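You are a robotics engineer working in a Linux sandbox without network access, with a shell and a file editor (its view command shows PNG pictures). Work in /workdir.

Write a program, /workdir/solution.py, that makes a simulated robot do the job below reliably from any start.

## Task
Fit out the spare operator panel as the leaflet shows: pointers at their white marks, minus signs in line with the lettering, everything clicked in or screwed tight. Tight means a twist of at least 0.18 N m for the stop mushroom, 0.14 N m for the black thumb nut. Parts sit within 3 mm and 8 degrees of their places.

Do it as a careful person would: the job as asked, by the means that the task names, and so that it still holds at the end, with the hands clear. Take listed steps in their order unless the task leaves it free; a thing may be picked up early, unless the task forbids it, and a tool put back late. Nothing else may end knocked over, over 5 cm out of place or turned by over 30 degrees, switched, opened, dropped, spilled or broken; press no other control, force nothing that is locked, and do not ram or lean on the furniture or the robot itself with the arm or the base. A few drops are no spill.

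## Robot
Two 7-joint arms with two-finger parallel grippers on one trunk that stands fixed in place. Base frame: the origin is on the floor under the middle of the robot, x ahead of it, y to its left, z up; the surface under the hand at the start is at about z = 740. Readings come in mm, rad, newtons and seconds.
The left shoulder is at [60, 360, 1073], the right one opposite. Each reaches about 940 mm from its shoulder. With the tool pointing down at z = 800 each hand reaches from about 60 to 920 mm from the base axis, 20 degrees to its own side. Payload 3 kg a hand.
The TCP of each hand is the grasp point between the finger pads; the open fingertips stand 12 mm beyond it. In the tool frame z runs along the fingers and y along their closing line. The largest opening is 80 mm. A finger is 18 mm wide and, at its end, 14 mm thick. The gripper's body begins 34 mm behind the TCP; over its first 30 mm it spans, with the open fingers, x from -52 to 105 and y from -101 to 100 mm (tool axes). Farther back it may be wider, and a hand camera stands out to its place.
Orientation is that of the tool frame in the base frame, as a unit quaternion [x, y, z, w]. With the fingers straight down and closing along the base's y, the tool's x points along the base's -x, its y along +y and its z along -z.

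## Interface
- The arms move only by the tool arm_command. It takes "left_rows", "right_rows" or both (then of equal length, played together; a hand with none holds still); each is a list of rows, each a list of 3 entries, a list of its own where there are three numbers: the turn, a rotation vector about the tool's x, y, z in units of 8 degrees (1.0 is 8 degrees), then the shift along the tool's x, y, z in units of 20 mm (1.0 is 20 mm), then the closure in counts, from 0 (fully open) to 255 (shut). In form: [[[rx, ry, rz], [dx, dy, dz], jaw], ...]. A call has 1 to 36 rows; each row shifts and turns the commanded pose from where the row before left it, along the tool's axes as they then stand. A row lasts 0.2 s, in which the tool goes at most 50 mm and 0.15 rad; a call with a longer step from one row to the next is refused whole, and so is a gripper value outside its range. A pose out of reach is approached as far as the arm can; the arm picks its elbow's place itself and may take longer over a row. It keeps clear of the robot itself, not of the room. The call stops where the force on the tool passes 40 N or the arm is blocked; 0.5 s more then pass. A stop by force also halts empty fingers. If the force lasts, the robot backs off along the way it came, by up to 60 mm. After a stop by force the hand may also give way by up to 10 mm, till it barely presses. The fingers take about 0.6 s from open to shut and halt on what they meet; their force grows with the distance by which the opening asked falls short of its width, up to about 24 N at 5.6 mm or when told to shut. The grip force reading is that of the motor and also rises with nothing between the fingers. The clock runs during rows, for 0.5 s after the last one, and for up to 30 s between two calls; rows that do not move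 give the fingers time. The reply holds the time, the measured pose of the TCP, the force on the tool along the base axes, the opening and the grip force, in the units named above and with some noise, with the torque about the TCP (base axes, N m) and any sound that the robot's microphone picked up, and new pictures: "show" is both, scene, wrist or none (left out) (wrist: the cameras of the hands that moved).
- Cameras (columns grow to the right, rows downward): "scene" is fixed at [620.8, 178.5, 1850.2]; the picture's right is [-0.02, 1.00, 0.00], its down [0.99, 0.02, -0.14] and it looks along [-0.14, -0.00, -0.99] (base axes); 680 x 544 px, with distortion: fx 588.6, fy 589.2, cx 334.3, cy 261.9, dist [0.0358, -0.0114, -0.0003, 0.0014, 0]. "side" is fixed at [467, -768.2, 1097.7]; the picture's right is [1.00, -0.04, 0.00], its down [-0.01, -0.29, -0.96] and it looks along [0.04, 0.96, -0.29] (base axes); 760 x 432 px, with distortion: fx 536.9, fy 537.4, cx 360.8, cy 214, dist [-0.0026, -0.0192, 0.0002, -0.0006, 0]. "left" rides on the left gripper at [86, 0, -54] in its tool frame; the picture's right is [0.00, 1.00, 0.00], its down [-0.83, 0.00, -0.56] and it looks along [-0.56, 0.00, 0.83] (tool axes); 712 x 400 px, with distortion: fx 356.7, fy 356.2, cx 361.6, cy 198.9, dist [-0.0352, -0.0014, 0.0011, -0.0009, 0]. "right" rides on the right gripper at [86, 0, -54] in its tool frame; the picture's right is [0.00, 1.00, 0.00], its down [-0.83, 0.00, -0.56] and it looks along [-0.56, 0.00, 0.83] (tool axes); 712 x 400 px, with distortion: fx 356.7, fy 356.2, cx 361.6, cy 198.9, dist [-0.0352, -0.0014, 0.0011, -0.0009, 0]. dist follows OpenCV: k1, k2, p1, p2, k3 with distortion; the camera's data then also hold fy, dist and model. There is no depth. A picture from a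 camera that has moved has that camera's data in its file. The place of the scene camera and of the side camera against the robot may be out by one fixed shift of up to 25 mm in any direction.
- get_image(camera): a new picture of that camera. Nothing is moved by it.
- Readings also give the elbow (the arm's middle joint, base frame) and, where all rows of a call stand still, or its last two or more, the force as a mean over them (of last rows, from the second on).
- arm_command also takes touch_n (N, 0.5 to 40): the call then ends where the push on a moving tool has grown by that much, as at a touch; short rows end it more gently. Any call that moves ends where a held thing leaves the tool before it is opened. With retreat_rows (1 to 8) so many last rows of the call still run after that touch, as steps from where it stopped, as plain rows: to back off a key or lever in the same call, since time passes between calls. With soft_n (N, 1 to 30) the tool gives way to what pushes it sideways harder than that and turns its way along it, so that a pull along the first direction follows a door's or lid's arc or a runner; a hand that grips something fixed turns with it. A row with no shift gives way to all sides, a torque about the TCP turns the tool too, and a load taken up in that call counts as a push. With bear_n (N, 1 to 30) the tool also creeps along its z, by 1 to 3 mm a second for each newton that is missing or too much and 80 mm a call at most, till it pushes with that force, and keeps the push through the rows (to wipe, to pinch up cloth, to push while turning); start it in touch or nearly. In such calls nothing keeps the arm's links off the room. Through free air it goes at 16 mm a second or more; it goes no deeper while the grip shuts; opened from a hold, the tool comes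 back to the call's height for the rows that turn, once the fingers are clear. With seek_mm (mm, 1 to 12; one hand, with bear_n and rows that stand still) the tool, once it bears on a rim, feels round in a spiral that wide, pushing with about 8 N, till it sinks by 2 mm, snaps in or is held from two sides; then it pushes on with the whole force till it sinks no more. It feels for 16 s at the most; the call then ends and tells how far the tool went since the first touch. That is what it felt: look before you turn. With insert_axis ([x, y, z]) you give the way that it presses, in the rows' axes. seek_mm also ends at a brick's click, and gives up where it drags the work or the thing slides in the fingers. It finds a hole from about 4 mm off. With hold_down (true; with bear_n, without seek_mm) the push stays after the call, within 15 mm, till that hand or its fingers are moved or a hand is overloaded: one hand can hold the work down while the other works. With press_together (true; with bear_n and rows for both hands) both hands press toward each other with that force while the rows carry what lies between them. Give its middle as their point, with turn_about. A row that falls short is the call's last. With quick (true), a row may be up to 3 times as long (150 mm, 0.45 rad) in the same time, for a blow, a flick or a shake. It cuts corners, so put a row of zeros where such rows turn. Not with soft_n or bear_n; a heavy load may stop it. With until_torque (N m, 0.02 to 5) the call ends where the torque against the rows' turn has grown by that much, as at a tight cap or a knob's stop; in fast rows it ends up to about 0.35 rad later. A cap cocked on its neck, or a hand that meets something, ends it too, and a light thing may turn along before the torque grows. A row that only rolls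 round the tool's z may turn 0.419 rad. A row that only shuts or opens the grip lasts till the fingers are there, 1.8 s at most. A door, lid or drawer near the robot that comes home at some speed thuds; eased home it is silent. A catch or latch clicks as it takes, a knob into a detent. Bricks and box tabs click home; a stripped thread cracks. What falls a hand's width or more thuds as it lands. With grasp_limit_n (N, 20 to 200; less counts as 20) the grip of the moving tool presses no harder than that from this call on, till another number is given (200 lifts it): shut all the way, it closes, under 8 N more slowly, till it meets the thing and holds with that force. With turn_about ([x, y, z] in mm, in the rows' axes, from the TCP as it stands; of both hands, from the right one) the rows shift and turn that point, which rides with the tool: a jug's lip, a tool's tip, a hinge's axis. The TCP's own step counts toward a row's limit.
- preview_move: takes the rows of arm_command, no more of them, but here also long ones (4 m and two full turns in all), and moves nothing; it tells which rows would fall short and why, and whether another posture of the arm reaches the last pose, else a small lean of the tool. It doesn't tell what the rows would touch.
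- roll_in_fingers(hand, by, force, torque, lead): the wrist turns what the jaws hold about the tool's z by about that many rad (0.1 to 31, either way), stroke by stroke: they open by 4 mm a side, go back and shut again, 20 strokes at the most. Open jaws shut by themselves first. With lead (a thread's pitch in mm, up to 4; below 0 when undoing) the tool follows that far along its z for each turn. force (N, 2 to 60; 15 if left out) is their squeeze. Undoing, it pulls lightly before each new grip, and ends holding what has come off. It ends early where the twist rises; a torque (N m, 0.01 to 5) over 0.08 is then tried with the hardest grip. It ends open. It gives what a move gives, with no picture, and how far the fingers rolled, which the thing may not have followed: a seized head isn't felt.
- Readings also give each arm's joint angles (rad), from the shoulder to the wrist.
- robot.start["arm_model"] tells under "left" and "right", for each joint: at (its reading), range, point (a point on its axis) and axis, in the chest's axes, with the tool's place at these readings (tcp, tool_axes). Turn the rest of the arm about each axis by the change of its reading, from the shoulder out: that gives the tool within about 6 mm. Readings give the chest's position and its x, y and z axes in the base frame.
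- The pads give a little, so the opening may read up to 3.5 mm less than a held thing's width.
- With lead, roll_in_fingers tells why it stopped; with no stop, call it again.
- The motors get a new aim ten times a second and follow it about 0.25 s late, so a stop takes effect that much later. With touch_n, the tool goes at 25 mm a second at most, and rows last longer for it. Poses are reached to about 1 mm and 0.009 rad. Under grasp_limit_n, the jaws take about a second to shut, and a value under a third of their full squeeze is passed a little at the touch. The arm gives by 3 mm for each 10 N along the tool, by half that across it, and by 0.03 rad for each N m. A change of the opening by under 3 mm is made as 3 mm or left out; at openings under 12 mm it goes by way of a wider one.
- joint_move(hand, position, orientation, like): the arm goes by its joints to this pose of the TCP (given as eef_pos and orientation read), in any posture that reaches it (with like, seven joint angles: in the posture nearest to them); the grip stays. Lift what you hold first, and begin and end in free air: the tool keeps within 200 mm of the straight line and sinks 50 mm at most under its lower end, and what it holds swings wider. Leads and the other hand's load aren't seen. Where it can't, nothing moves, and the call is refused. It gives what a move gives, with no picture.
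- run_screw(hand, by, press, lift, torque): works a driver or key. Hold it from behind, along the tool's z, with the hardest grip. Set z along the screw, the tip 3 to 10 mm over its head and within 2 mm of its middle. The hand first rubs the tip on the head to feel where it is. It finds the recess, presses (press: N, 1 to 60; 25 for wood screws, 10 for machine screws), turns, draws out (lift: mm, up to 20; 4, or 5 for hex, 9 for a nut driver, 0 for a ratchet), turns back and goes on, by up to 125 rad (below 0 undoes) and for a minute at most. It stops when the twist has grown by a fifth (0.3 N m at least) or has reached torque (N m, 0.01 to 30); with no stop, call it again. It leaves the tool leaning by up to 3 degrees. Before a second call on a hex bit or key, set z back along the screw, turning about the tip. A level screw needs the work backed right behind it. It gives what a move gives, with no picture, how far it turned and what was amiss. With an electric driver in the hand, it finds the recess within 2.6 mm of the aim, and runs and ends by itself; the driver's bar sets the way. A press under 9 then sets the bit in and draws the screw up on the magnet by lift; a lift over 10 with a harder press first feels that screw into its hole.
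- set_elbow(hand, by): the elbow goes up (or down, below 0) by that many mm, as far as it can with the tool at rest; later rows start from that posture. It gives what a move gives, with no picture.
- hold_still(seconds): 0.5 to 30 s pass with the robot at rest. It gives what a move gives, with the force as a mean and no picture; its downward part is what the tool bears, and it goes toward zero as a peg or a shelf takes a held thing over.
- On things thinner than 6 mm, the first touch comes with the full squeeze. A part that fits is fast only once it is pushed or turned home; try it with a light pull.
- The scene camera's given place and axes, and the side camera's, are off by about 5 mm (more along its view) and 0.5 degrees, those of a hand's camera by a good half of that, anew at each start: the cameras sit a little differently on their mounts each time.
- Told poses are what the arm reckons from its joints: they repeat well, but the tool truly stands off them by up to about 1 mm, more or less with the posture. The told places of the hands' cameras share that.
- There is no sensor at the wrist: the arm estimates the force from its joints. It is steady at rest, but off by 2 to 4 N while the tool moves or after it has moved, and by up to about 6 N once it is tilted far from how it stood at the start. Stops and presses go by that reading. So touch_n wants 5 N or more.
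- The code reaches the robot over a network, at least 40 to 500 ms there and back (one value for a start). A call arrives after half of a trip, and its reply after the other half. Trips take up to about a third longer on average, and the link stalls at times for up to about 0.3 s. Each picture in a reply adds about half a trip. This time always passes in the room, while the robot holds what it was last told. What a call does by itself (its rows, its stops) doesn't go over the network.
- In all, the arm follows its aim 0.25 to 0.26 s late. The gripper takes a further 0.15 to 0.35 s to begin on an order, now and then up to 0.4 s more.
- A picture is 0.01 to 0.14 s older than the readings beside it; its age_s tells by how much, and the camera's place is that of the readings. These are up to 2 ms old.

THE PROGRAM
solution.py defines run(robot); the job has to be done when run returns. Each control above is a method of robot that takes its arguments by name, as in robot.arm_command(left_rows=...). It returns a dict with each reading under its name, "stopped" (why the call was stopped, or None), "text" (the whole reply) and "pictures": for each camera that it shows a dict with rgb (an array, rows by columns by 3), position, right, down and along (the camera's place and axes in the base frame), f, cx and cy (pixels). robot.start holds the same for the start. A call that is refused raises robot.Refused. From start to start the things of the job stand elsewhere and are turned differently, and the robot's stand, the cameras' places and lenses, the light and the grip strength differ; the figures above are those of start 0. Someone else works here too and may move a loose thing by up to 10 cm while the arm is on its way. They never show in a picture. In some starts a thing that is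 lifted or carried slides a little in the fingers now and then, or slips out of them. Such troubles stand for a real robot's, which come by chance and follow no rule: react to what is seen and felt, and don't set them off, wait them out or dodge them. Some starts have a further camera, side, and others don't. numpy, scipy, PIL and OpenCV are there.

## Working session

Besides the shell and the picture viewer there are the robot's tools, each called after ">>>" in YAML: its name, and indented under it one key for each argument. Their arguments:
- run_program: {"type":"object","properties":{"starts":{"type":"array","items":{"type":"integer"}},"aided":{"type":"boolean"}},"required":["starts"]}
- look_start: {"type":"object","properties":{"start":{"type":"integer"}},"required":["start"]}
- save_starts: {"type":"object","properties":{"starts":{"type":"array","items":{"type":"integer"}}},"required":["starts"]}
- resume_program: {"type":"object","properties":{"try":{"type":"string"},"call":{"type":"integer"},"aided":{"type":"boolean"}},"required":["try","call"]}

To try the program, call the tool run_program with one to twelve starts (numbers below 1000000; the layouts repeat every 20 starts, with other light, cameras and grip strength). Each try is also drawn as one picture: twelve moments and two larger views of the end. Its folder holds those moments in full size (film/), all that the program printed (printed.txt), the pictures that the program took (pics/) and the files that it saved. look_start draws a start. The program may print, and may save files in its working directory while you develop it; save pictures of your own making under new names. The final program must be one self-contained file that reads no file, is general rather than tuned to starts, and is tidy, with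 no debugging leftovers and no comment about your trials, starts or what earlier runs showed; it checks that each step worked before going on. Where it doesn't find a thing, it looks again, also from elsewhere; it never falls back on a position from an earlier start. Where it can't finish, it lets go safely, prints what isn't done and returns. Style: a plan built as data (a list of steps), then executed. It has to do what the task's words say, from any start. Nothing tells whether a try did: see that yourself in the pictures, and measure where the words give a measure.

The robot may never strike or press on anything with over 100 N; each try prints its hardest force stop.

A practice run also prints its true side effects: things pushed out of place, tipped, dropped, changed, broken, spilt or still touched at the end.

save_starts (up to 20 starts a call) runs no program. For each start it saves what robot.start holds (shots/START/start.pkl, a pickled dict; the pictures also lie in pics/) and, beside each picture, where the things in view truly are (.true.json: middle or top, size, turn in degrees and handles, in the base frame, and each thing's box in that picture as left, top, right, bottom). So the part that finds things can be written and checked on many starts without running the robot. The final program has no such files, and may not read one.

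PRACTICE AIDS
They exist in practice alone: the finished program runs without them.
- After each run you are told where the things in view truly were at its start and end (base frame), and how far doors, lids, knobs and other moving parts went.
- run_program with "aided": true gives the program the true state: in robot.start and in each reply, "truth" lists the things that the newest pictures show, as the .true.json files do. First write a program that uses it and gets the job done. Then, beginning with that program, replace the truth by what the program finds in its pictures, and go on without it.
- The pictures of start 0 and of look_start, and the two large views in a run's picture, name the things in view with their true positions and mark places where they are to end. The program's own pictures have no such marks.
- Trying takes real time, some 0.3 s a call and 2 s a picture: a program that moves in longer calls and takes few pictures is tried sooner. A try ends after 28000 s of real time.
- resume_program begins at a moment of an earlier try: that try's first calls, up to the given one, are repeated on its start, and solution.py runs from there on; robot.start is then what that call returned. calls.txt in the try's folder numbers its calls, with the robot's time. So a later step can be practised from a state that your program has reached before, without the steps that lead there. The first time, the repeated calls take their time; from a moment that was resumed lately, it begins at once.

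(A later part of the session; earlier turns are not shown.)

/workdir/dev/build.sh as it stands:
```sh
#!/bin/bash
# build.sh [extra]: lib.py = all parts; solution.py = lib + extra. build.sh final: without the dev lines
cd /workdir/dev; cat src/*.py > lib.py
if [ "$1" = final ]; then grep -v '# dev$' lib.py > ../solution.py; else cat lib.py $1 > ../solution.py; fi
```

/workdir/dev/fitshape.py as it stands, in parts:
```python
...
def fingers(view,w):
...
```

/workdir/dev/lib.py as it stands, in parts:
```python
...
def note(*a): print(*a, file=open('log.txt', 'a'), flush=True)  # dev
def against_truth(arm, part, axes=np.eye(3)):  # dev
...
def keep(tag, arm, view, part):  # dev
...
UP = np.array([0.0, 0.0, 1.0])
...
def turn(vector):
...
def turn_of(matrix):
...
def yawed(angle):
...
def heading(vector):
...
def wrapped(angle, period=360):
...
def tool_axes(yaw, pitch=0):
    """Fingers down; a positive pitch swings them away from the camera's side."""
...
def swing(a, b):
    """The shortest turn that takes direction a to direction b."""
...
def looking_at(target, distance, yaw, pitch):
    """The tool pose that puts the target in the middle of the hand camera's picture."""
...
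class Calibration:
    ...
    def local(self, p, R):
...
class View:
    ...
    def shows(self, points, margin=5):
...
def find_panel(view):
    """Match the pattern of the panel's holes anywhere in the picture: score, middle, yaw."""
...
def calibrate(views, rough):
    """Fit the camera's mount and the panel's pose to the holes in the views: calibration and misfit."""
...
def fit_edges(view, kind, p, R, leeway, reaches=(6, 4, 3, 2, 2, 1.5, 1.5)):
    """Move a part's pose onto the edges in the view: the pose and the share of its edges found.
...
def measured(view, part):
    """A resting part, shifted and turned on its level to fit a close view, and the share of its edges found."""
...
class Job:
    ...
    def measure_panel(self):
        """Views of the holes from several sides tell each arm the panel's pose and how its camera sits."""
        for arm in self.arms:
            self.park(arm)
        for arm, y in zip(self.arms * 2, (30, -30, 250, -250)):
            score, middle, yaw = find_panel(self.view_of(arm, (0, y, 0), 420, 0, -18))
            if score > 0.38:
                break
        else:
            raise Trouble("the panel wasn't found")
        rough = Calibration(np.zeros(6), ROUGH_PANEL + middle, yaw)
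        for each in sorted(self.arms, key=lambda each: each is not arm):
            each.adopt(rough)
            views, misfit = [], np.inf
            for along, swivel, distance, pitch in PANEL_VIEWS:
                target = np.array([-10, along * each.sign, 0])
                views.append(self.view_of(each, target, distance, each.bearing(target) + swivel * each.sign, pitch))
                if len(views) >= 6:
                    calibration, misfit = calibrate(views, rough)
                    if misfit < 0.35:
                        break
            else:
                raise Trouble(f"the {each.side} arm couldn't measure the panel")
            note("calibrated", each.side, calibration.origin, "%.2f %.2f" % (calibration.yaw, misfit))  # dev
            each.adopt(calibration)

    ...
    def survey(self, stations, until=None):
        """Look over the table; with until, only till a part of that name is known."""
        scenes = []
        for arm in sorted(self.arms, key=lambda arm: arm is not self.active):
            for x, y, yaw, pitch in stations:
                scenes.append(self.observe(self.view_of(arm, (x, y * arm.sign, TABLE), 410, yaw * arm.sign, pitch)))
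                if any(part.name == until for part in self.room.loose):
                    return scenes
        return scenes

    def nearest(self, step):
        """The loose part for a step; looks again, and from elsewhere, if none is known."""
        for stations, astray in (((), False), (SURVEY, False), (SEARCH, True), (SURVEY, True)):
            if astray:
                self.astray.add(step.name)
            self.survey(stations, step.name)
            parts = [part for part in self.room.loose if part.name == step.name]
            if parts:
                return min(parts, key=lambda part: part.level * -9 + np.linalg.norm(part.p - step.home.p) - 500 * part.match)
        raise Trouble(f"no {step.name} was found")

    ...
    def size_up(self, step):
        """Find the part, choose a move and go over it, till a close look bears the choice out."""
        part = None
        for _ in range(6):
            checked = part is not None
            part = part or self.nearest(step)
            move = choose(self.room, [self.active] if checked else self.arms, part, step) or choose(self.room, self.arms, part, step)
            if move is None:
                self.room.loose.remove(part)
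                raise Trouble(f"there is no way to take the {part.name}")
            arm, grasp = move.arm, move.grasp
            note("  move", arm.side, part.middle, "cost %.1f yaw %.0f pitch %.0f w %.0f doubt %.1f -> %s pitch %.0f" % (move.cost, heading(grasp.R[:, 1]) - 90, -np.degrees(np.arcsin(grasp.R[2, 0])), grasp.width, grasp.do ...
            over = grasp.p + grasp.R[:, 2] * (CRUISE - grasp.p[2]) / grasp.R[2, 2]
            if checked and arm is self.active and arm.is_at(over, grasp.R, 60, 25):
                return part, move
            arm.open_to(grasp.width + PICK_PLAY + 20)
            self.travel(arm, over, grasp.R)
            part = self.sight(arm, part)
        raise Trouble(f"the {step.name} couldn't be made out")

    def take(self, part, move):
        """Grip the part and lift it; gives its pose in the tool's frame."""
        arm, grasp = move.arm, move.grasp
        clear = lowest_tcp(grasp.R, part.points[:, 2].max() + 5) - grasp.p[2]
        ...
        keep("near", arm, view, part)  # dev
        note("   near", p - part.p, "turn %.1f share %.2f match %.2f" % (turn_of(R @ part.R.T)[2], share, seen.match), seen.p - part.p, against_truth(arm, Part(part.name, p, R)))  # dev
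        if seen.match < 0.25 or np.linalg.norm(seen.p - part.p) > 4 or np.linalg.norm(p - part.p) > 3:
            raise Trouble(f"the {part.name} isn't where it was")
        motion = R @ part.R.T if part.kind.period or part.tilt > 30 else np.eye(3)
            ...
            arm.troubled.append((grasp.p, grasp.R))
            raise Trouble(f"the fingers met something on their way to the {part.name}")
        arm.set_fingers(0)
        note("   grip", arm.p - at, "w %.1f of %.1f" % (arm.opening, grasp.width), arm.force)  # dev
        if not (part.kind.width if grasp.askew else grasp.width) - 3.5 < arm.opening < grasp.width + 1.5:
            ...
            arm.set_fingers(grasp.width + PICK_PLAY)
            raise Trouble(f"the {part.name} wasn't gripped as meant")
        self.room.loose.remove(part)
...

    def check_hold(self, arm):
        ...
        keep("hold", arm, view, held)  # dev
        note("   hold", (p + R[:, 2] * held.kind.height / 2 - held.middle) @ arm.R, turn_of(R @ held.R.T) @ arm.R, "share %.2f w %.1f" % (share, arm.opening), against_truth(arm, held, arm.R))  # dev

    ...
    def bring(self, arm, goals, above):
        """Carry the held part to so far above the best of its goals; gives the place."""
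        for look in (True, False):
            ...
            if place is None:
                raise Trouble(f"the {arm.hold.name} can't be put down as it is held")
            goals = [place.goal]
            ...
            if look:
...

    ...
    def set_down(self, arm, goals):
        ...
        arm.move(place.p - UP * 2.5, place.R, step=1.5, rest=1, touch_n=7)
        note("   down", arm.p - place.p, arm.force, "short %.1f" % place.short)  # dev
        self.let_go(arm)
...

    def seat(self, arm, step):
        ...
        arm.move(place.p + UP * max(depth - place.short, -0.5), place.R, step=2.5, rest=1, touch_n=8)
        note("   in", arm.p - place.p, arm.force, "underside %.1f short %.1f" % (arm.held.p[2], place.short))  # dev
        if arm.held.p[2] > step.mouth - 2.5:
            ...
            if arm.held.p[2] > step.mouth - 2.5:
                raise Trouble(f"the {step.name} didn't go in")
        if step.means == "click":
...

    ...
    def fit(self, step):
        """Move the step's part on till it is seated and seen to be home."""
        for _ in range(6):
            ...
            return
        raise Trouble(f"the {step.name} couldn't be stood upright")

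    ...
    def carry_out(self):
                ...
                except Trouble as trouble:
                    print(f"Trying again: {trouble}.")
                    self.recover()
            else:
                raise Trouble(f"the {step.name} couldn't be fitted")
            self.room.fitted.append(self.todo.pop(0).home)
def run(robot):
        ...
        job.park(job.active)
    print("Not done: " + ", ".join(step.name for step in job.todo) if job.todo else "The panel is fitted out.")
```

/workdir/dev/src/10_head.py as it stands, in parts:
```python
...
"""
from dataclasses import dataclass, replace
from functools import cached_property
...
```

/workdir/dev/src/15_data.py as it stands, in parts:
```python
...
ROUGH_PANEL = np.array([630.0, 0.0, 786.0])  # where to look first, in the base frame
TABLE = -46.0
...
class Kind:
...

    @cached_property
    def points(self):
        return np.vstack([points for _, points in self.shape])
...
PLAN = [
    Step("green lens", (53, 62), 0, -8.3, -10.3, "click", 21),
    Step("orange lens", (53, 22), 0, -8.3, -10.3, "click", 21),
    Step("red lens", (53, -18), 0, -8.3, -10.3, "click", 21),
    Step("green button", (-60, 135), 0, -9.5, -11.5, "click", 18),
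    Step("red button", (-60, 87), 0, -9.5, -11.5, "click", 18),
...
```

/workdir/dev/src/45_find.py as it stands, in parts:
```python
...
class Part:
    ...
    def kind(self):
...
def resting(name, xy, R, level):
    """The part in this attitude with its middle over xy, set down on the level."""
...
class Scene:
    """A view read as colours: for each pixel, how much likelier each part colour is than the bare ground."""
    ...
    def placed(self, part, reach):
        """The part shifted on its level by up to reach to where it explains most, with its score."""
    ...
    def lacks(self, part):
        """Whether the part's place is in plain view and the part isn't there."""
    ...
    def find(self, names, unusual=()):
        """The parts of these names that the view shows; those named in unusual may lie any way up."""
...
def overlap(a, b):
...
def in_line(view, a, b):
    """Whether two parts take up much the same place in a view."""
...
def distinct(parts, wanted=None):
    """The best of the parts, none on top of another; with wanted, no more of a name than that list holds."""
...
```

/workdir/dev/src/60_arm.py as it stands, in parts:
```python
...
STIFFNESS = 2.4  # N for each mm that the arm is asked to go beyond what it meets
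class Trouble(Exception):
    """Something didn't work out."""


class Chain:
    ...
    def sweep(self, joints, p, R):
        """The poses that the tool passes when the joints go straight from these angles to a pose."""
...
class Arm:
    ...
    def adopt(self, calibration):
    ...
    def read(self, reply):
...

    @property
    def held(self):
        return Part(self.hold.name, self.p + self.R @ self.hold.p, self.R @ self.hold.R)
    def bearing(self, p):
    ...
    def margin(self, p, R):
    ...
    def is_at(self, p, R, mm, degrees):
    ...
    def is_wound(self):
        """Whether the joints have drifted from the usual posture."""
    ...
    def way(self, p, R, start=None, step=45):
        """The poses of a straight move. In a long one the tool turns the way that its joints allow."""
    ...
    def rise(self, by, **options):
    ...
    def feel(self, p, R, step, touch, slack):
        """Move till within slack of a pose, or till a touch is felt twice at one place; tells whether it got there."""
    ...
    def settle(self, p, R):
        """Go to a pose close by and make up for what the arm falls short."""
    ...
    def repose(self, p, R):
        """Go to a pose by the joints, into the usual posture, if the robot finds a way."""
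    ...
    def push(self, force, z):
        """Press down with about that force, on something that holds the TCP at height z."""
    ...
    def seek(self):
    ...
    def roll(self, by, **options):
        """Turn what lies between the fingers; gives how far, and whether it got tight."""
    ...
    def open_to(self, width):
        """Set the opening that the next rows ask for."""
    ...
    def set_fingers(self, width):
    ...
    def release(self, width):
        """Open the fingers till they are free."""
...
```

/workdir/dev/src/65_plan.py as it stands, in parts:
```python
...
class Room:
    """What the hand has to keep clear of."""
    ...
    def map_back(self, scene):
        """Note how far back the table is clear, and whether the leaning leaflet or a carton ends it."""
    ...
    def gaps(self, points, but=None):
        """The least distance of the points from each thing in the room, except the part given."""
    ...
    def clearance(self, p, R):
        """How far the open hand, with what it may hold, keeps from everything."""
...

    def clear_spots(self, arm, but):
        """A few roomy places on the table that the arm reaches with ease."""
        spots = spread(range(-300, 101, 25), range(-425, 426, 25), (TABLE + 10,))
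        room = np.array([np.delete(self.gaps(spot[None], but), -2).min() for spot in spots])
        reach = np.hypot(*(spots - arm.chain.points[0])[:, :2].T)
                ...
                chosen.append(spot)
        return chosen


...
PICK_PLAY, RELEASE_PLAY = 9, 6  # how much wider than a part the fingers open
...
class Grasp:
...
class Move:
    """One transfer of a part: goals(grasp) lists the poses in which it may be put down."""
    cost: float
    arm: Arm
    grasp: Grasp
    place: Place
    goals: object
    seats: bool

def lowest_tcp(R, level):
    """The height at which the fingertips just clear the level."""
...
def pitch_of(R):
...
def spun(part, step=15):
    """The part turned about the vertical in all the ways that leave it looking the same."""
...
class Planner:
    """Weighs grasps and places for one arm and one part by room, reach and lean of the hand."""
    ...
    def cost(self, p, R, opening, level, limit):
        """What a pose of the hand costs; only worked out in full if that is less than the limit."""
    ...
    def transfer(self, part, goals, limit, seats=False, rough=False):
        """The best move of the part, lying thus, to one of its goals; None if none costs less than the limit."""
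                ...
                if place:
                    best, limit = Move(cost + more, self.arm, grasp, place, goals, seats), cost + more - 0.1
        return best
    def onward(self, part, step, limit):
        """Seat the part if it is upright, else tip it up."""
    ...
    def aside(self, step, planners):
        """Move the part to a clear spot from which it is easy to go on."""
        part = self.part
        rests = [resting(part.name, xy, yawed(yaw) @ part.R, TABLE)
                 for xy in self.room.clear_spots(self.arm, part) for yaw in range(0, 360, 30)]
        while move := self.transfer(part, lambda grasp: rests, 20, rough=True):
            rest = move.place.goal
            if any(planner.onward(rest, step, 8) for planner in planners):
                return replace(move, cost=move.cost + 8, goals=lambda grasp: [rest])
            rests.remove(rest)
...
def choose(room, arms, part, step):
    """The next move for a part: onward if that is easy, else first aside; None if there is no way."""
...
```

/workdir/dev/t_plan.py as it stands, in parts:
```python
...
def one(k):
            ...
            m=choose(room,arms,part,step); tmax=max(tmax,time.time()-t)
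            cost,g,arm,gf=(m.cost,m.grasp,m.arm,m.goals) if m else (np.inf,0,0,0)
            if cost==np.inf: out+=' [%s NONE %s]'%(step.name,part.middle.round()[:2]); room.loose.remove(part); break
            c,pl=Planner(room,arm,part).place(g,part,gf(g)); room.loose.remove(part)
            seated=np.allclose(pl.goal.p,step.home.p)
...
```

```bash
cd /workdir/dev; cat > src/70_job.py <<'E'
# ---------------------------------------------------------------- the job

CRUISE = 80  # the TCP's least height for moves across
# Views of the panel: place along it, swivel of the hand, distance, pitch. The last three are spares.
PANEL_VIEWS = [(0, 0, 260, -28), (90, 0, 200, 0), (-80, 0, 200, 0), (-30, -70, 190, 0), (30, -140, 190, 0),
               (30, 75, 190, 0), (0, 35, 230, -10), (0, -35, 230, -10), (0, -100, 230, 0)]
# Views of one side of the table: x, y, yaw, pitch.
SURVEY = [(100, 250, 0, -15), (-160, 250, 0, -25), (-130, 60, 0, -20), (60, 430, 0, -15)]
SEARCH = [(0, 60, 0, -10), (110, 40, 60, 0), (-90, 200, -90, -10), (120, 260, 90, -10), (-200, 430, 30, -15), (130, 500, 0, 0)]


class Job:
    def __init__(self, robot):
        self.arms = [Arm(robot, side) for side in ("left", "right")]
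        self.room = Room()
        self.astray = set()  # names of parts that may lie any way up
        self.mirages = []    # sightings that came to nothing
        self.active = None   # the arm that is over the work
        self.move = None     # the transfer under way

    @property
    def todo(self):
        return [step for step in PLAN if step.home not in self.room.fitted]

    # ------------------------------------------------------------ getting about

    def travel(self, arm, p, R):
        """Take the hand to a pose and feel its way down. One arm at a time is over the work."""
        if self.active not in (None, arm):
            self.park(self.active)
        self.active = arm
        if not arm.is_at(np.r_[p[:2], arm.p[2]], R, 6, 12):
            self.cross(arm, p, R)
        if not arm.is_at(p, R, 2, 1) and not arm.feel(p, R, 25, 15, 5):
            raise Trouble("the hand didn't get down to its place")

    def cross(self, arm, p, R):
        """Go up and across to above a pose, at a height where the hand is clear of everything."""
        for height in range(CRUISE, 261, 20):
            start, end = np.r_[arm.p[:2], max(height, arm.p[2])], np.r_[p[:2], max(height, p[2])]
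            if all(self.room.clearance(*pose) > 6 for pose in arm.way(end, R, start, step=25)):
                break
        for pose in (start, arm.R), (end, R):
            if not arm.is_at(*pose, 2, 1) and arm.move(*pose):
                raise Trouble("the hand was stopped on its way")
        if arm.is_wound() or not arm.is_at(end, R, 8, 4):
            for _ in range(3):
                if min(self.room.clearance(*pose) for pose in arm.chain.sweep(arm.joints, end, R)) < 25:
                    end = end + 50 * UP
                    arm.rise(50)
            arm.repose(end, R)
        if not arm.is_at(np.r_[p[:2], arm.p[2]], R, 8, 4):
            raise Trouble(f"the {arm.side} arm didn't reach its place")

    def park(self, arm):
        self.active = None
        with suppress(Trouble):
            self.travel(arm, *arm.calibration.local(np.array([350, 540 * arm.sign, 1070]), tool_axes(30 * arm.sign)))
        self.active = None

    def view_of(self, arm, target, distance, yaw, pitch):
        """Look at a point from as near to that direction as the arm gets."""
        poses = [looking_at(np.array(target, float), distance, yaw, pitch + extra) for extra in range(0, 31, 5)]
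        arm.open_to(80)
        with suppress(Trouble):
            self.travel(arm, *next((pose for pose in poses if arm.margin(*pose) > 0.1), poses[0]))
        return arm.look()

    # ------------------------------------------------------------ looking

    def measure_panel(self):
        """Views of the holes from several sides tell each arm the panel's pose and how its camera sits."""
        for arm in self.arms:
            self.park(arm)
        for arm, y in zip(self.arms * 2, (30, -30, 250, -250)):
            score, middle, yaw = find_panel(self.view_of(arm, (0, y, 0), 420, 0, -18))
            if score > 0.38:
                break
        else:
            raise Stuck("the panel wasn't found")
        rough = Calibration(np.zeros(6), ROUGH_PANEL + middle, yaw)
        for each in sorted(self.arms, key=lambda each: each is not arm):
            each.adopt(rough)
            views, misfit = [], np.inf
            for along, swivel, distance, pitch in PANEL_VIEWS:
                target = np.array([-10, along * each.sign, 0])
                views.append(self.view_of(each, target, distance, each.bearing(target) + swivel * each.sign, pitch))
                if len(views) >= 6:
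                    calibration, misfit = calibrate(views, rough)
                    if misfit < 0.35:
                        break
            else:
                raise Stuck(f"the {each.side} arm couldn't measure the panel")
            note("calibrated", each.side, calibration.origin, "%.2f %.2f" % (calibration.yaw, misfit), len(views))  # dev
            each.adopt(calibration)

    def spot(self, view):
        """Read a view: its scene, and the parts still to be fitted that it shows."""
        scene = Scene(view, self.room.fitted)
        return scene, scene.find(dict.fromkeys(step.name for step in self.todo), self.astray)

    def take_stock(self, view):
        """Add what a view from afar shows to the known loose parts."""
        scene, seen = self.spot(view)
        seen = [part for part in seen if not any(part.name == other.name and overlap(part, other) for other in self.mirages)]
        self.room.loose = distinct(seen + self.room.loose, [step.name for step in self.todo])
        return scene

    def survey(self, stations, until=None):
        """Look over the table; with until, only till a part of that name is known."""
        scenes = []
        for arm, (x, y, yaw, pitch) in product(sorted(self.arms, key=lambda arm: arm is not self.active), stations):
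            if any(part.name == until for part in self.room.loose):
                break
            note("   survey", arm.side, x, y, until) if until else None  # dev
            scenes.append(self.take_stock(self.view_of(arm, (x, y * arm.sign, TABLE), 410, yaw * arm.sign, pitch)))
        return scenes

    def nearest(self, step):
        """The loose part for a step; looks again, and from elsewhere, if none is known."""
        for search, stations in enumerate((SURVEY, SEARCH, SURVEY + SEARCH)):
            if search == 1:
                self.astray.add(step.name)
            if search == 2:
                self.mirages.clear()
            self.survey(stations, step.name)
            parts = [part for part in self.room.loose if part.name == step.name]
            if parts:
                return min(parts, key=lambda part: np.linalg.norm(part.p - step.home.p) - 9 * part.level - 500 * part.match)
        raise Stuck(f"no {step.name} was found")

    def sight(self, arm, part):
        """Look at a part from close by and measure how it lies; None if it isn't there."""
        view = arm.look()
        scene, seen = self.spot(view)
        seen = sorted((other for other in seen if view.shows(other.points, 12).all()), key=lambda other: -other.match)
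        known = [other for other in self.room.loose if other is not part and not scene.lacks(other)
                 and not any(other.name == new.name and overlap(other, new) for new in seen)]
        for new in seen:
            if not any(in_line(view, new, other) for other in known + self.room.fitted):
                known.append(new)
        self.room.loose = known
        found = min((other for other in known if other in seen and other.name == part.name),
                    key=lambda other: np.linalg.norm(other.p - part.p), default=None)
        if found is None:
            note("   sight: not there", part.middle)  # dev
            self.mirages.append(part)
            return None
        known.remove(found)
        known.append(measured(view, found)[0])
        keep("sight", arm, view, known[-1])  # dev
        note("   sight", known[-1].middle, "tilt %.0f match %.2f n %d" % (found.tilt, found.match, len(known)), against_truth(arm, known[-1]))  # dev
        return known[-1]

    def agreement(self, view, part):
        """Fit a part to a close view: the part as seen, and how well its edges and colours agree, up to 2."""
        seen, share = measured(view, part)
        match = Scene(view, self.room.fitted, part.p[:2]).placed(seen, 1).match
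        note("   agree", seen.p - part.p, "turn %.1f share %.2f match %.2f" % (turn_of(seen.R @ part.R.T)[2], share, match), against_truth(self.active, seen))  # dev
        return seen, share + match if np.linalg.norm(seen.p - part.p) < 4 else 0

    # ------------------------------------------------------------ taking

    def size_up(self, step):
        """Find the part, choose a move and go over it, till a close look bears the choice out."""
        part = None
        for _ in range(6):
            checked = part is not None
            part = part or self.nearest(step)
            self.move = checked and choose(self.room, [self.active], part, step) or choose(self.room, self.arms, part, step)
            if self.move is None:
                note("   no way", part.middle, part.tilt, part.match)  # dev
                self.room.loose.remove(part)
                self.mirages.append(part)
                raise Trouble(f"there is no way to take the {part.name}")
            arm, grasp = self.move.arm, self.move.grasp
            note("  move", arm.side, part.middle, "cost %.1f yaw %.0f pitch %.0f w %.0f doubt %.1f -> %s pitch %.0f" % (self.move.cost, heading(grasp.R[:, 1]) - 90, -np.degrees(np.arcsin(grasp.R[2, 0])), grasp.width, grasp.doubt, self.move.place.goal.p, pitch_of(self.move.place.R)))  # dev
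            over = grasp.p + grasp.R[:, 2] * (CRUISE - grasp.p[2]) / grasp.R[2, 2]
            if checked and arm is self.active and arm.is_at(over, grasp.R, 60, 25):
                return
            arm.open_to(grasp.width + PICK_PLAY + 20)
            self.travel(arm, over, grasp.R)
            part = self.sight(arm, part)
        raise Trouble(f"the {step.name} couldn't be made out")

    def take(self, move):
        """Grip the part, by one more look from just above it."""
        arm, part, grasp = move.arm, move.part, move.grasp
        clear = UP * (lowest_tcp(grasp.R, part.points[:, 2].max() + 5) - grasp.p[2])
        arm.open_to(grasp.width + PICK_PLAY)
        self.travel(arm, grasp.p + clear, grasp.R)
        arm.set_fingers(grasp.width + PICK_PLAY)
        arm.settle(grasp.p + clear, grasp.R)
        view = arm.look()
        keep("near", arm, view, part)  # dev
        seen, agreement = self.agreement(view, part)
        if agreement < 0.7:
            raise Trouble(f"the {part.name} isn't where it was")
        motion = seen.R @ part.R.T
        p, R = seen.p + motion @ (grasp.p - part.p), motion @ grasp.R
        arm.settle(p + clear, R)
        if not arm.feel(p, R, 4, 9, 2.5):
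            raise Trouble(f"the fingers met something on their way to the {part.name}")
        arm.set_fingers(0)
        note("   grip", arm.p - p, "w %.1f of %.1f" % (arm.opening, grasp.width), arm.force, arm.squeeze)  # dev
        if not (part.kind.width if grasp.askew else grasp.width) - 3.5 < arm.opening < grasp.width + 1.5:
            arm.release(grasp.width + PICK_PLAY)
            raise Trouble(f"the {part.name} wasn't gripped as meant")
        self.room.loose.remove(part)
        centred = seen.p + arm.R[:, 1] * ((arm.p - p) @ arm.R[:, 1])
        arm.hold, arm.grip = Part(part.name, (centred - arm.p) @ arm.R, arm.R.T @ seen.R), arm.opening

    def check_grip(self, arm):
        if arm.opening < 0.5 * arm.grip:
            raise Trouble(f"the {arm.hold.name} slipped out of the fingers")

    def check_hold(self, arm):
        """Make sure that the part is still in the fingers, and see where it lies in them now."""
        self.check_grip(arm)
        view, held, line = arm.look(), arm.held, arm.R[:, 1]
        leeway = [np.r_[3 * held.R[:, 2], 0, 0, 0], np.r_[1.5 * line, 0, 0, 0], np.r_[0, 0, 0, 3 * line]]
        p, R, share = fit_edges(view, held.kind, held.p, held.R, leeway, (12, 8, 6, 4, 3, 2, 2, 1.5))
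        keep("hold", arm, view, held)  # dev
        note("   hold", (Part(held.name, p, R).middle - held.middle) @ arm.R, turn_of(R @ held.R.T) @ arm.R, "share %.2f w %.1f" % (share, arm.opening), against_truth(arm, held, arm.R))  # dev
        if np.linalg.norm(turn_of(R @ held.R.T)) < 8:  # too little to tell from noise
            p, R = held.p + Part(held.name, p, R).middle - held.middle, held.R
        if share > 0.4:
            arm.hold = Part(held.name, (p - arm.p) @ arm.R, arm.R.T @ R)

    # ------------------------------------------------------------ putting down

    def bring(self, arm, goals, above):
        """Carry the held part to so far above the best of its goals; gives the place."""
        for look in (True, False):
            place = Planner(self.room, arm, None).place(Grasp(arm.p, arm.R, arm.grip), arm.held, goals)[1]
            if place is None:
                raise Trouble(f"the {arm.hold.name} can't be put down as it is held")
            hover = place.p + UP * (above - place.short)
            self.travel(arm, hover, place.R)
            arm.settle(hover, place.R)
            if look:
                self.check_hold(arm)
                goals = [place.goal]
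        return place

    def let_go(self, arm):
        for _ in range(2):
            if arm.force[2] > 4:
                arm.rise(arm.force[2] / STIFFNESS - 0.5)
        arm.release(arm.opening + 1 + RELEASE_PLAY)

    def set_down(self, arm, goals):
        place = self.bring(arm, goals, 8)
        arm.feel(place.p - UP * 2.5, place.R, 1.5, 7, 4.5)
        note("   down", arm.p - place.p, arm.force, "short %.1f" % place.short)  # dev
        self.let_go(arm)
        arm.move(arm.p - arm.R[:, 2] * 30 * (pitch_of(arm.R) > 45) + UP * 4, step=10)
        self.room.loose.append(replace(place.goal, score=1, match=1))
        self.astray.add(place.goal.name)

    def insert(self, arm, step):
        """Bring the held part into its hole or onto its post, feeling for it where it meets the rim."""
        place = self.bring(arm, spun(step.home), step.mouth - step.seat + 8)
        entered = min(step.rest + 3, (step.rest + step.mouth) / 2)
        arm.feel(place.p + UP * max(step.rest - step.seat - place.short - 0.7, -0.7), place.R, 2.5, 8, entered - step.rest + 0.7)
        note("   in", arm.p - place.p, arm.force, "underside %.1f short %.1f" % (arm.held.p[2], place.short))  # dev
        for _ in range(2):
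            self.check_grip(arm)
            if arm.held.p[2] > entered + place.short and not arm.clicked:
                arm.seek()
                note("   seek", arm.p - place.p, arm.force, arm.reply["stopped"][25:70] if arm.reply["stopped"] else None)  # dev
        if arm.held.p[2] > entered + place.short and not arm.clicked:
            raise Trouble(f"the {step.name} didn't go in")
        return place

    def lay(self, arm, step):
        self.insert(arm, step)
        self.let_go(arm)

    def click(self, arm, step):
        """Push the part in till it snaps: first as it is held, then from above with the shut fingers."""
        arm.clicked = False
        place = self.insert(arm, step)
        for force in (step.effort, step.effort + 5):
            if not arm.clicked:
                arm.push(force, place.p[2])
                note("   push", arm.p - place.p, arm.force, arm.clicked)  # dev
        self.let_go(arm)
        if not arm.clicked:
            self.press(arm, step)
        if not arm.clicked:
            self.take_back(step, replace(step.home, p=np.r_[step.xy, step.seat + 1]), "didn't click")

    def press(self, arm, step):
        top, planner = step.home.p + UP * (step.home.kind.height + 12), Planner(self.room, arm, None)
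        R = min((tool_axes(yaw) for yaw in range(0, 360, 15)), key=lambda R: planner.cost(top, R, 0, top[2] - 12, np.inf))
        arm.rise(top[2] + 20 - arm.p[2])
        self.travel(arm, top + UP * 20, R)
        arm.set_fingers(0)
        arm.settle(top + UP * 20, R)
        arm.feel(top, R, 2.5, 8, 4)
        for force in (step.effort + 4, step.effort + 10):
            if not arm.clicked:
                arm.push(force, top[2])
                note("   press", arm.p - top, arm.force, arm.clicked)  # dev
        arm.rise(35)

    def screw(self, arm, step):
        """Turn the part down its thread, a turn at a time, till it is tight."""
        self.lay(arm, step)
        xy, thread, rolled = (arm.p[:2] + step.xy) / 2, (step.rest - step.seat) / step.lead * 2 * np.pi, 0

        def turn_by(angle, **options):
            underside = np.interp(rolled, (0, thread), (step.rest, step.seat))
            arm.settle(np.r_[xy, underside + step.home.kind.grip], turn(swing(arm.R[:, 2], -UP)) @ arm.R)
            return arm.roll(angle, lead=np.sign(angle) * step.lead, **options)

        for _ in range(int(thread / 6.3) + 5):
            angle, tight = turn_by(6.3, torque=step.effort)
            rolled += angle
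            if tight and rolled > thread - 7:
                return
            if tight:
                break
        for rolled in np.arange(min(rolled, thread), -1, -6.3):
            turn_by(-6.3, torque=2 * step.effort)
        arm.release(step.home.kind.width + PICK_PLAY)
        self.take_back(step, replace(step.home, p=np.r_[step.xy, step.rest]), "didn't run down its thread")

    # ------------------------------------------------------------ checking and mending

    def check_home(self, step, view):
        """Make sure that a part sits in its place, turned as it should be; looks from elsewhere if in doubt."""
        arm, home = self.active, step.home
        keep("home", arm, view, home)  # dev
        seen, agreement = self.agreement(view, home)
        for swivel in (50, -50):
            if agreement < 0.6:
                view = self.view_of(arm, home.middle, 170, arm.bearing(home.p) + swivel, 0)
                seen, agreement = self.agreement(view, home)
        if agreement < 0.3:
            raise Trouble(f"the {step.name} isn't in its place")
        if home.kind.period == 180:
            scene = Scene(view, self.room.fitted, home.p[:2])
            seen = max((seen, replace(seen, R=yawed(90) @ seen.R)), key=lambda part: scene.placed(part, 1).score)
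        if abs(wrapped(heading(seen.R[:, 0]) - step.yaw)) > (45 if home.kind.square else 5.5):
            self.take_back(step, seen, "is turned the wrong way")

    def take_back(self, step, part, fault):
        """Pull a part that sits wrongly off its place, so that it is put aside and fitted anew."""
        self.room.fitted = [other for other in self.room.fitted if other is not step.home]
        self.room.loose.append(part)
        self.move = Planner(self.room, self.active, part).onward(part, step, 30)
        if self.move:
            self.take(self.move)
            self.active.rise(16, step=2)
        raise Trouble(f"the {step.name} {fault}")

    def recover(self, step, trouble):
        """After trouble: mind where it was met, and put aside what is held or look where it fell."""
        print(f"Trying again: {trouble}.")
        note("TROUBLE", trouble)  # dev
        arm, move = self.active, self.move
        self.astray.add(step.name)
        self.room.fitted = [other for other in self.room.fitted if other is not step.home]
        for _ in range(3):
            if move:
                move.arm.troubled += [(move.grasp.p, move.grasp.R), (move.place.p, move.place.R)]
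            if arm is None or arm.hold is None:
                return
            arm.set_fingers(0)
            if arm.opening < 0.5 * arm.grip:
                arm.hold = None
                self.take_stock(self.view_of(arm, (*arm.p[:2], TABLE), 330, arm.bearing(arm.p), -20))
                return
            with suppress(Trouble):
                self.set_down(arm, self.room.rests(arm, move.part))
                return
        raise Stuck(f"the {step.name} couldn't be put aside")

    # ------------------------------------------------------------ the steps

    def fit(self, step):
        """Move the step's part on till it is seated and seen to be home."""
        for _ in range(6):
            self.size_up(step)
            arm = self.move.arm
            self.take(self.move)
            if self.move.seats:
                {"click": self.click, "lay": self.lay, "screw": self.screw}[step.means](arm, step)
                arm.rise(CRUISE - arm.p[2])
                self.check_home(step, arm.look())
                self.room.fitted.append(step.home)
                return
            self.set_down(arm, [self.move.place.goal])
        raise Trouble(f"the {step.name} couldn't be stood upright")

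    def see_to(self, step):
        for _ in range(10):
            note("STEP", step.name, step.xy, "attempt", _, "t", max(arm.reply["time"] for arm in self.arms))  # dev
            try:
                return self.fit(step)
            except Trouble as trouble:
                self.recover(step, trouble)
        raise Stuck(f"the {step.name} couldn't be fitted")

    def look_over(self):
        """Check once more each part that no other covers."""
        view = None
        for step in sorted({step.xy: step for step in PLAN}.values(), key=lambda step: step.xy[1]):
            if view is None or not view.shows(step.home.points, 50).all():
                view = self.view_of(self.active, step.home.middle + [0, 40, 0], 210, 0, -20)
            note("LOOK", step.name)  # dev
            try:
                self.check_home(step, view)
            except Trouble as trouble:
                self.recover(step, trouble)
                self.see_to(step)
                view = None

    def carry_out(self):
        self.measure_panel()
        for scene in self.survey(SURVEY):
            self.room.map_back(scene)
        note("survey", len(self.room.loose), "parts")  # dev
        for step in PLAN:
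            self.see_to(step)
        self.look_over()

    def stand_down(self):
        """Lower anything that is still held till it rests, let go and take the hand clear."""
        arm = self.active
        if arm and arm.hold:
            arm.feel(np.r_[arm.p[:2], lowest_tcp(arm.R, TABLE)], arm.R, 5, 8, 1)
            self.let_go(arm)
        if arm:
            self.park(arm)


def run(robot):
    job = Job(robot)
    try:
        job.carry_out()
    except (Stuck, robot.Refused) as reason:
        print(f"Stopped: {reason}.")
    job.stand_down()
    print("Not done: " + ", ".join(step.name for step in job.todo) if job.todo else "The panel is fitted out.")
E
python - <<'E'
def sub(f,a,b):
    s=open('src/'+f).read(); assert s.count(a)>=1,(f,a); open('src/'+f,'w').write(s.replace(a,b,1))
sub('10_head.py','from dataclasses','from contextlib import suppress\nfrom dataclasses')
sub('15_data.py','''    @property
    def home''','''    @cached_property
    def home''')
sub('60_arm.py','''    """Something didn't work out."""
''','''    """Something didn't work out, but another attempt may."""


class Stuck(Exception):
    """The job can't go on."""
''')
sub('65_plan.py','''    def clear_spots(self, arm, but):
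        """A few roomy places on the table that the arm reaches with ease."""''','''    def rests(self, arm, part):
        """The part, the same way up, at a few roomy places on the table that the arm reaches with ease."""''')
sub('65_plan.py','self.gaps(spot[None], but), -2)','self.gaps(spot[None], part), -2)')
sub('65_plan.py','''        return chosen
''','''        return [resting(part.name, xy, yawed(yaw) @ part.R, TABLE) for xy in chosen for yaw in range(0, 360, 30)]
''')
sub('65_plan.py','''    """One transfer of a part: goals(grasp) lists the poses in which it may be put down."""
    cost: float
    arm: Arm
    grasp: Grasp
    place: Place
    goals: object
    seats: bool''','''    """One transfer of a part."""
    cost: float
    arm: Arm
    part: Part
    grasp: Grasp
    place: Place
    seats: bool''')
sub('65_plan.py','Move(cost + more, self.arm, grasp, place, goals, seats)','Move(cost + more, self.arm, part, grasp, place, seats)')
sub('65_plan.py','''        part = self.part
        rests = [resting(part.name, xy, yawed(yaw) @ part.R, TABLE)
                 for xy in self.room.clear_spots(self.arm, part) for yaw in range(0, 360, 30)]
        while move := self.transfer(part, lambda grasp: rests, 20, rough=True):''','''        rests = self.room.rests(self.arm, self.part)
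        while move := self.transfer(self.part, lambda grasp: rests, 20, rough=True):''')
sub('65_plan.py','replace(move, cost=move.cost + 8, goals=lambda grasp: [rest])','replace(move, cost=move.cost + 8)')
s=open('t_plan.py').read()
s=s.replace("cost,g,arm,gf=(m.cost,m.grasp,m.arm,m.goals)","cost,g,arm,pl=(m.cost,m.grasp,m.arm,m.place)").replace("c,pl=Planner(room,arm,part).place(g,part,gf(g)); ","")
open('t_plan.py','w').write(s)
E
./build.sh; export OMP_NUM_THREADS=1 OPENBLAS_NUM_THREADS=1; rm -f /tmp/inv*.pkl; time python t_plan.py | cut -c1-420
```

```text
0 n19: [green lens MOVE [206, 321]l c10 p0 w29 d0.0] tipr74/6 [orange lens MOVE [-179, 74]l c11 p5 w22 d0.0] tipr54/6 [red lens MOVE [121, 118]l c11 p0 w22 d0.0] tipr54/6 (red button c2.1 p10 s0.0) (knob c4.4 p20 s0.0) (thumb nut c3.0 p10 s0.0) t4.3
1 n19: [green lens MOVE [161, 271]l c10 p0 w22 d0.0] tipr54/6 tipl54/6 [red lens MOVE [-154, 4]r c11 p5 w29 d0.0] tipr54/7 (green button c2.0 p10 s0.0) (plus keycap c2.8 p10 s0.1) (hand wheel c2.9 p10 s0.0) t4.2
2 n19: [green lens MOVE [-136, 155]l c10 p0 w22 d0.0] tipl54/6 [orange lens MOVE [152, -65]r c11 p5 w29 d0.0] tipl54/6 [red lens MOVE [110, 231]l c10 p0 w22 d0.0] tipl54/6 (knob c4.4 p20 s0.0) (stop mushroom c1.9 p10 s0.0) t4.5
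3 n19: tipl54/6 tipl74/6 tipl74/6 (stop collar c2.7 p10 s0.0) (stop mushroom c2.1 p10 s0.0) t3.2
4 n19: tipl74/7 [orange lens MOVE [-91, 262]l c11 p0 w29 d0.0] tipl74/6 tipl74/6 (blue button c2.8 p10 s0.0) (knob c3.3 p10 s0.0) (plus keycap c2.6 p10 s0.1) (plus keycap c4.2 p20 s0.0) (stop collar c2.5 p10 s0.0) (thumb nut c2.5 p10 s0.0) t3.3
5 n19: tipl74/7 tipl74/7 tipl54/6 (plus keycap c3.0 p10 s0.1) (thumb nut c3.0 p10 s0.0) t3.6
6 n19: [green lens MOVE [146, 36]r c13 p0 w29 d1.0] tipr74/6 [orange lens MOVE [131, 196]l c10 p0 w22 d0.0] tipl54/8 [red lens MOVE [146, 133]l c11 p5 w29 d0.0] tipr54/8 t4.0
7 n19: tipl74/8 tipl74/6 [red lens MOVE [105, 166]l c12 p0 w29 d0.5] tipl74/7 (knob c3.5 p10 s0.0) (plus keycap c3.3 p10 s0.1) (stop collar c2.4 p10 s0.0) (thumb nut c2.3 p10 s0.0) t3.3
8 n19: tipl74/7 [orange lens MOVE [-214, 40]l c10 p0 w29 d0.0] tipr54/6 [red lens MOVE [-45, 239]l c10 p0 w22 d0.0] tipl54/6 (green button c2.2 p10 s0.0) (knob c3.0 p10 s0.0) (minus keycap c3.2 p10 s0.1) t3.2
9 n19: [green lens MOVE [124, 149]l c11 p5 w29 d0.0] tipl54/6 [orange lens MOVE [158, 90]l c12 p5 w22 d0.0] tipl54/6 tipl54/7 (red button c2.3 p10 s0.0) (hand wheel c2.3 p10 s0.0) t3.3
10 n19: tipl74/8 [orange lens MOVE [137, 65]l c11 p5 w22 d0.0] tipr54/6 tipl54/6 (blue button c2.2 p10 s0.0) (plus keycap c2.6 p10 s0.1) (minus keycap c3.3 p10 s0.1) t2.9
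11 n19: tipl74/9 [orange lens MOVE [52, 241]l c10 p0 w29 d0.0] tipl54/6 tipl74/6 t4.3
12 n19: [green lens MOVE [116, 158]l c12 p0 w29 d0.0] tipr54/6 tipl74/6 [red lens MOVE [-140, 199]l c10 p0 w29 d0.0] tipl54/6 (knob c2.8 p10 s0.0) (stop mushroom c2.0 p10 s0.0) (thumb nut c2.7 p10 s0.0) t4.0
13 n19: tipl74/6 tipl54/6 tipl74/6 (green button c2.3 p10 s0.0) (minus keycap c3.0 p10 s0.1) t3.3
14 n19: [green lens MOVE [-51, 441]l c10 p0 w29 d0.0] tipl54/6 [orange lens MOVE [224, 357]l c15 p25 w29 d1.5] tipl74/6 tipl54/7 t6.6
15 n19: [green lens MOVE [124, 431]l c11 p5 w22 d0.0] tipr74/6 [orange lens MOVE [-188, -59]r c10 p0 w29 d0.0] tipr54/6 [red lens MOVE [176, 106]l c13 p30 w29 d0.0] tipr54/6 (red button c5.0 p30 s0.0) (scale ring c2.6 p10 s0.0) [hand wheel NONE [ 166. -143.]] t8.2
16 n19: tipl74/6 [orange lens MOVE [116, 67]l c13 p15 w29 d1.5] tipr54/6 tipl54/6 (plus keycap c6.6 p20 s0.0) (minus keycap c3.5 p10 s0.1) (hand wheel c2.4 p10 s0.0) t4.1
17 n19: [green lens MOVE [-107, 189]l c10 p0 w22 d0.0] tipl54/6 [orange lens MOVE [221, 274]l c12 p20 w29 d0.0] tipl54/7 tipl54/7 (stop mushroom c2.1 p10 s0.0) t3.9
18 n19: tipl74/7 [orange lens MOVE [162, 270]l c10 p0 w29 d0.0] tipl54/6 [red lens MOVE [158, -21]l c12 p5 w29 d1.0] tipl54/6 (hand wheel c2.4 p10 s0.0) t4.9
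19 n19: tipl64/6 tipl74/7 tipl74/8 (white button c2.3 p10 s0.0) (plus keycap c5.2 p20 s0.0) (plus keycap c2.7 p10 s0.1) t3.6
real	7m25.593s
user	14m31.690s
sys	0m0.586s
```

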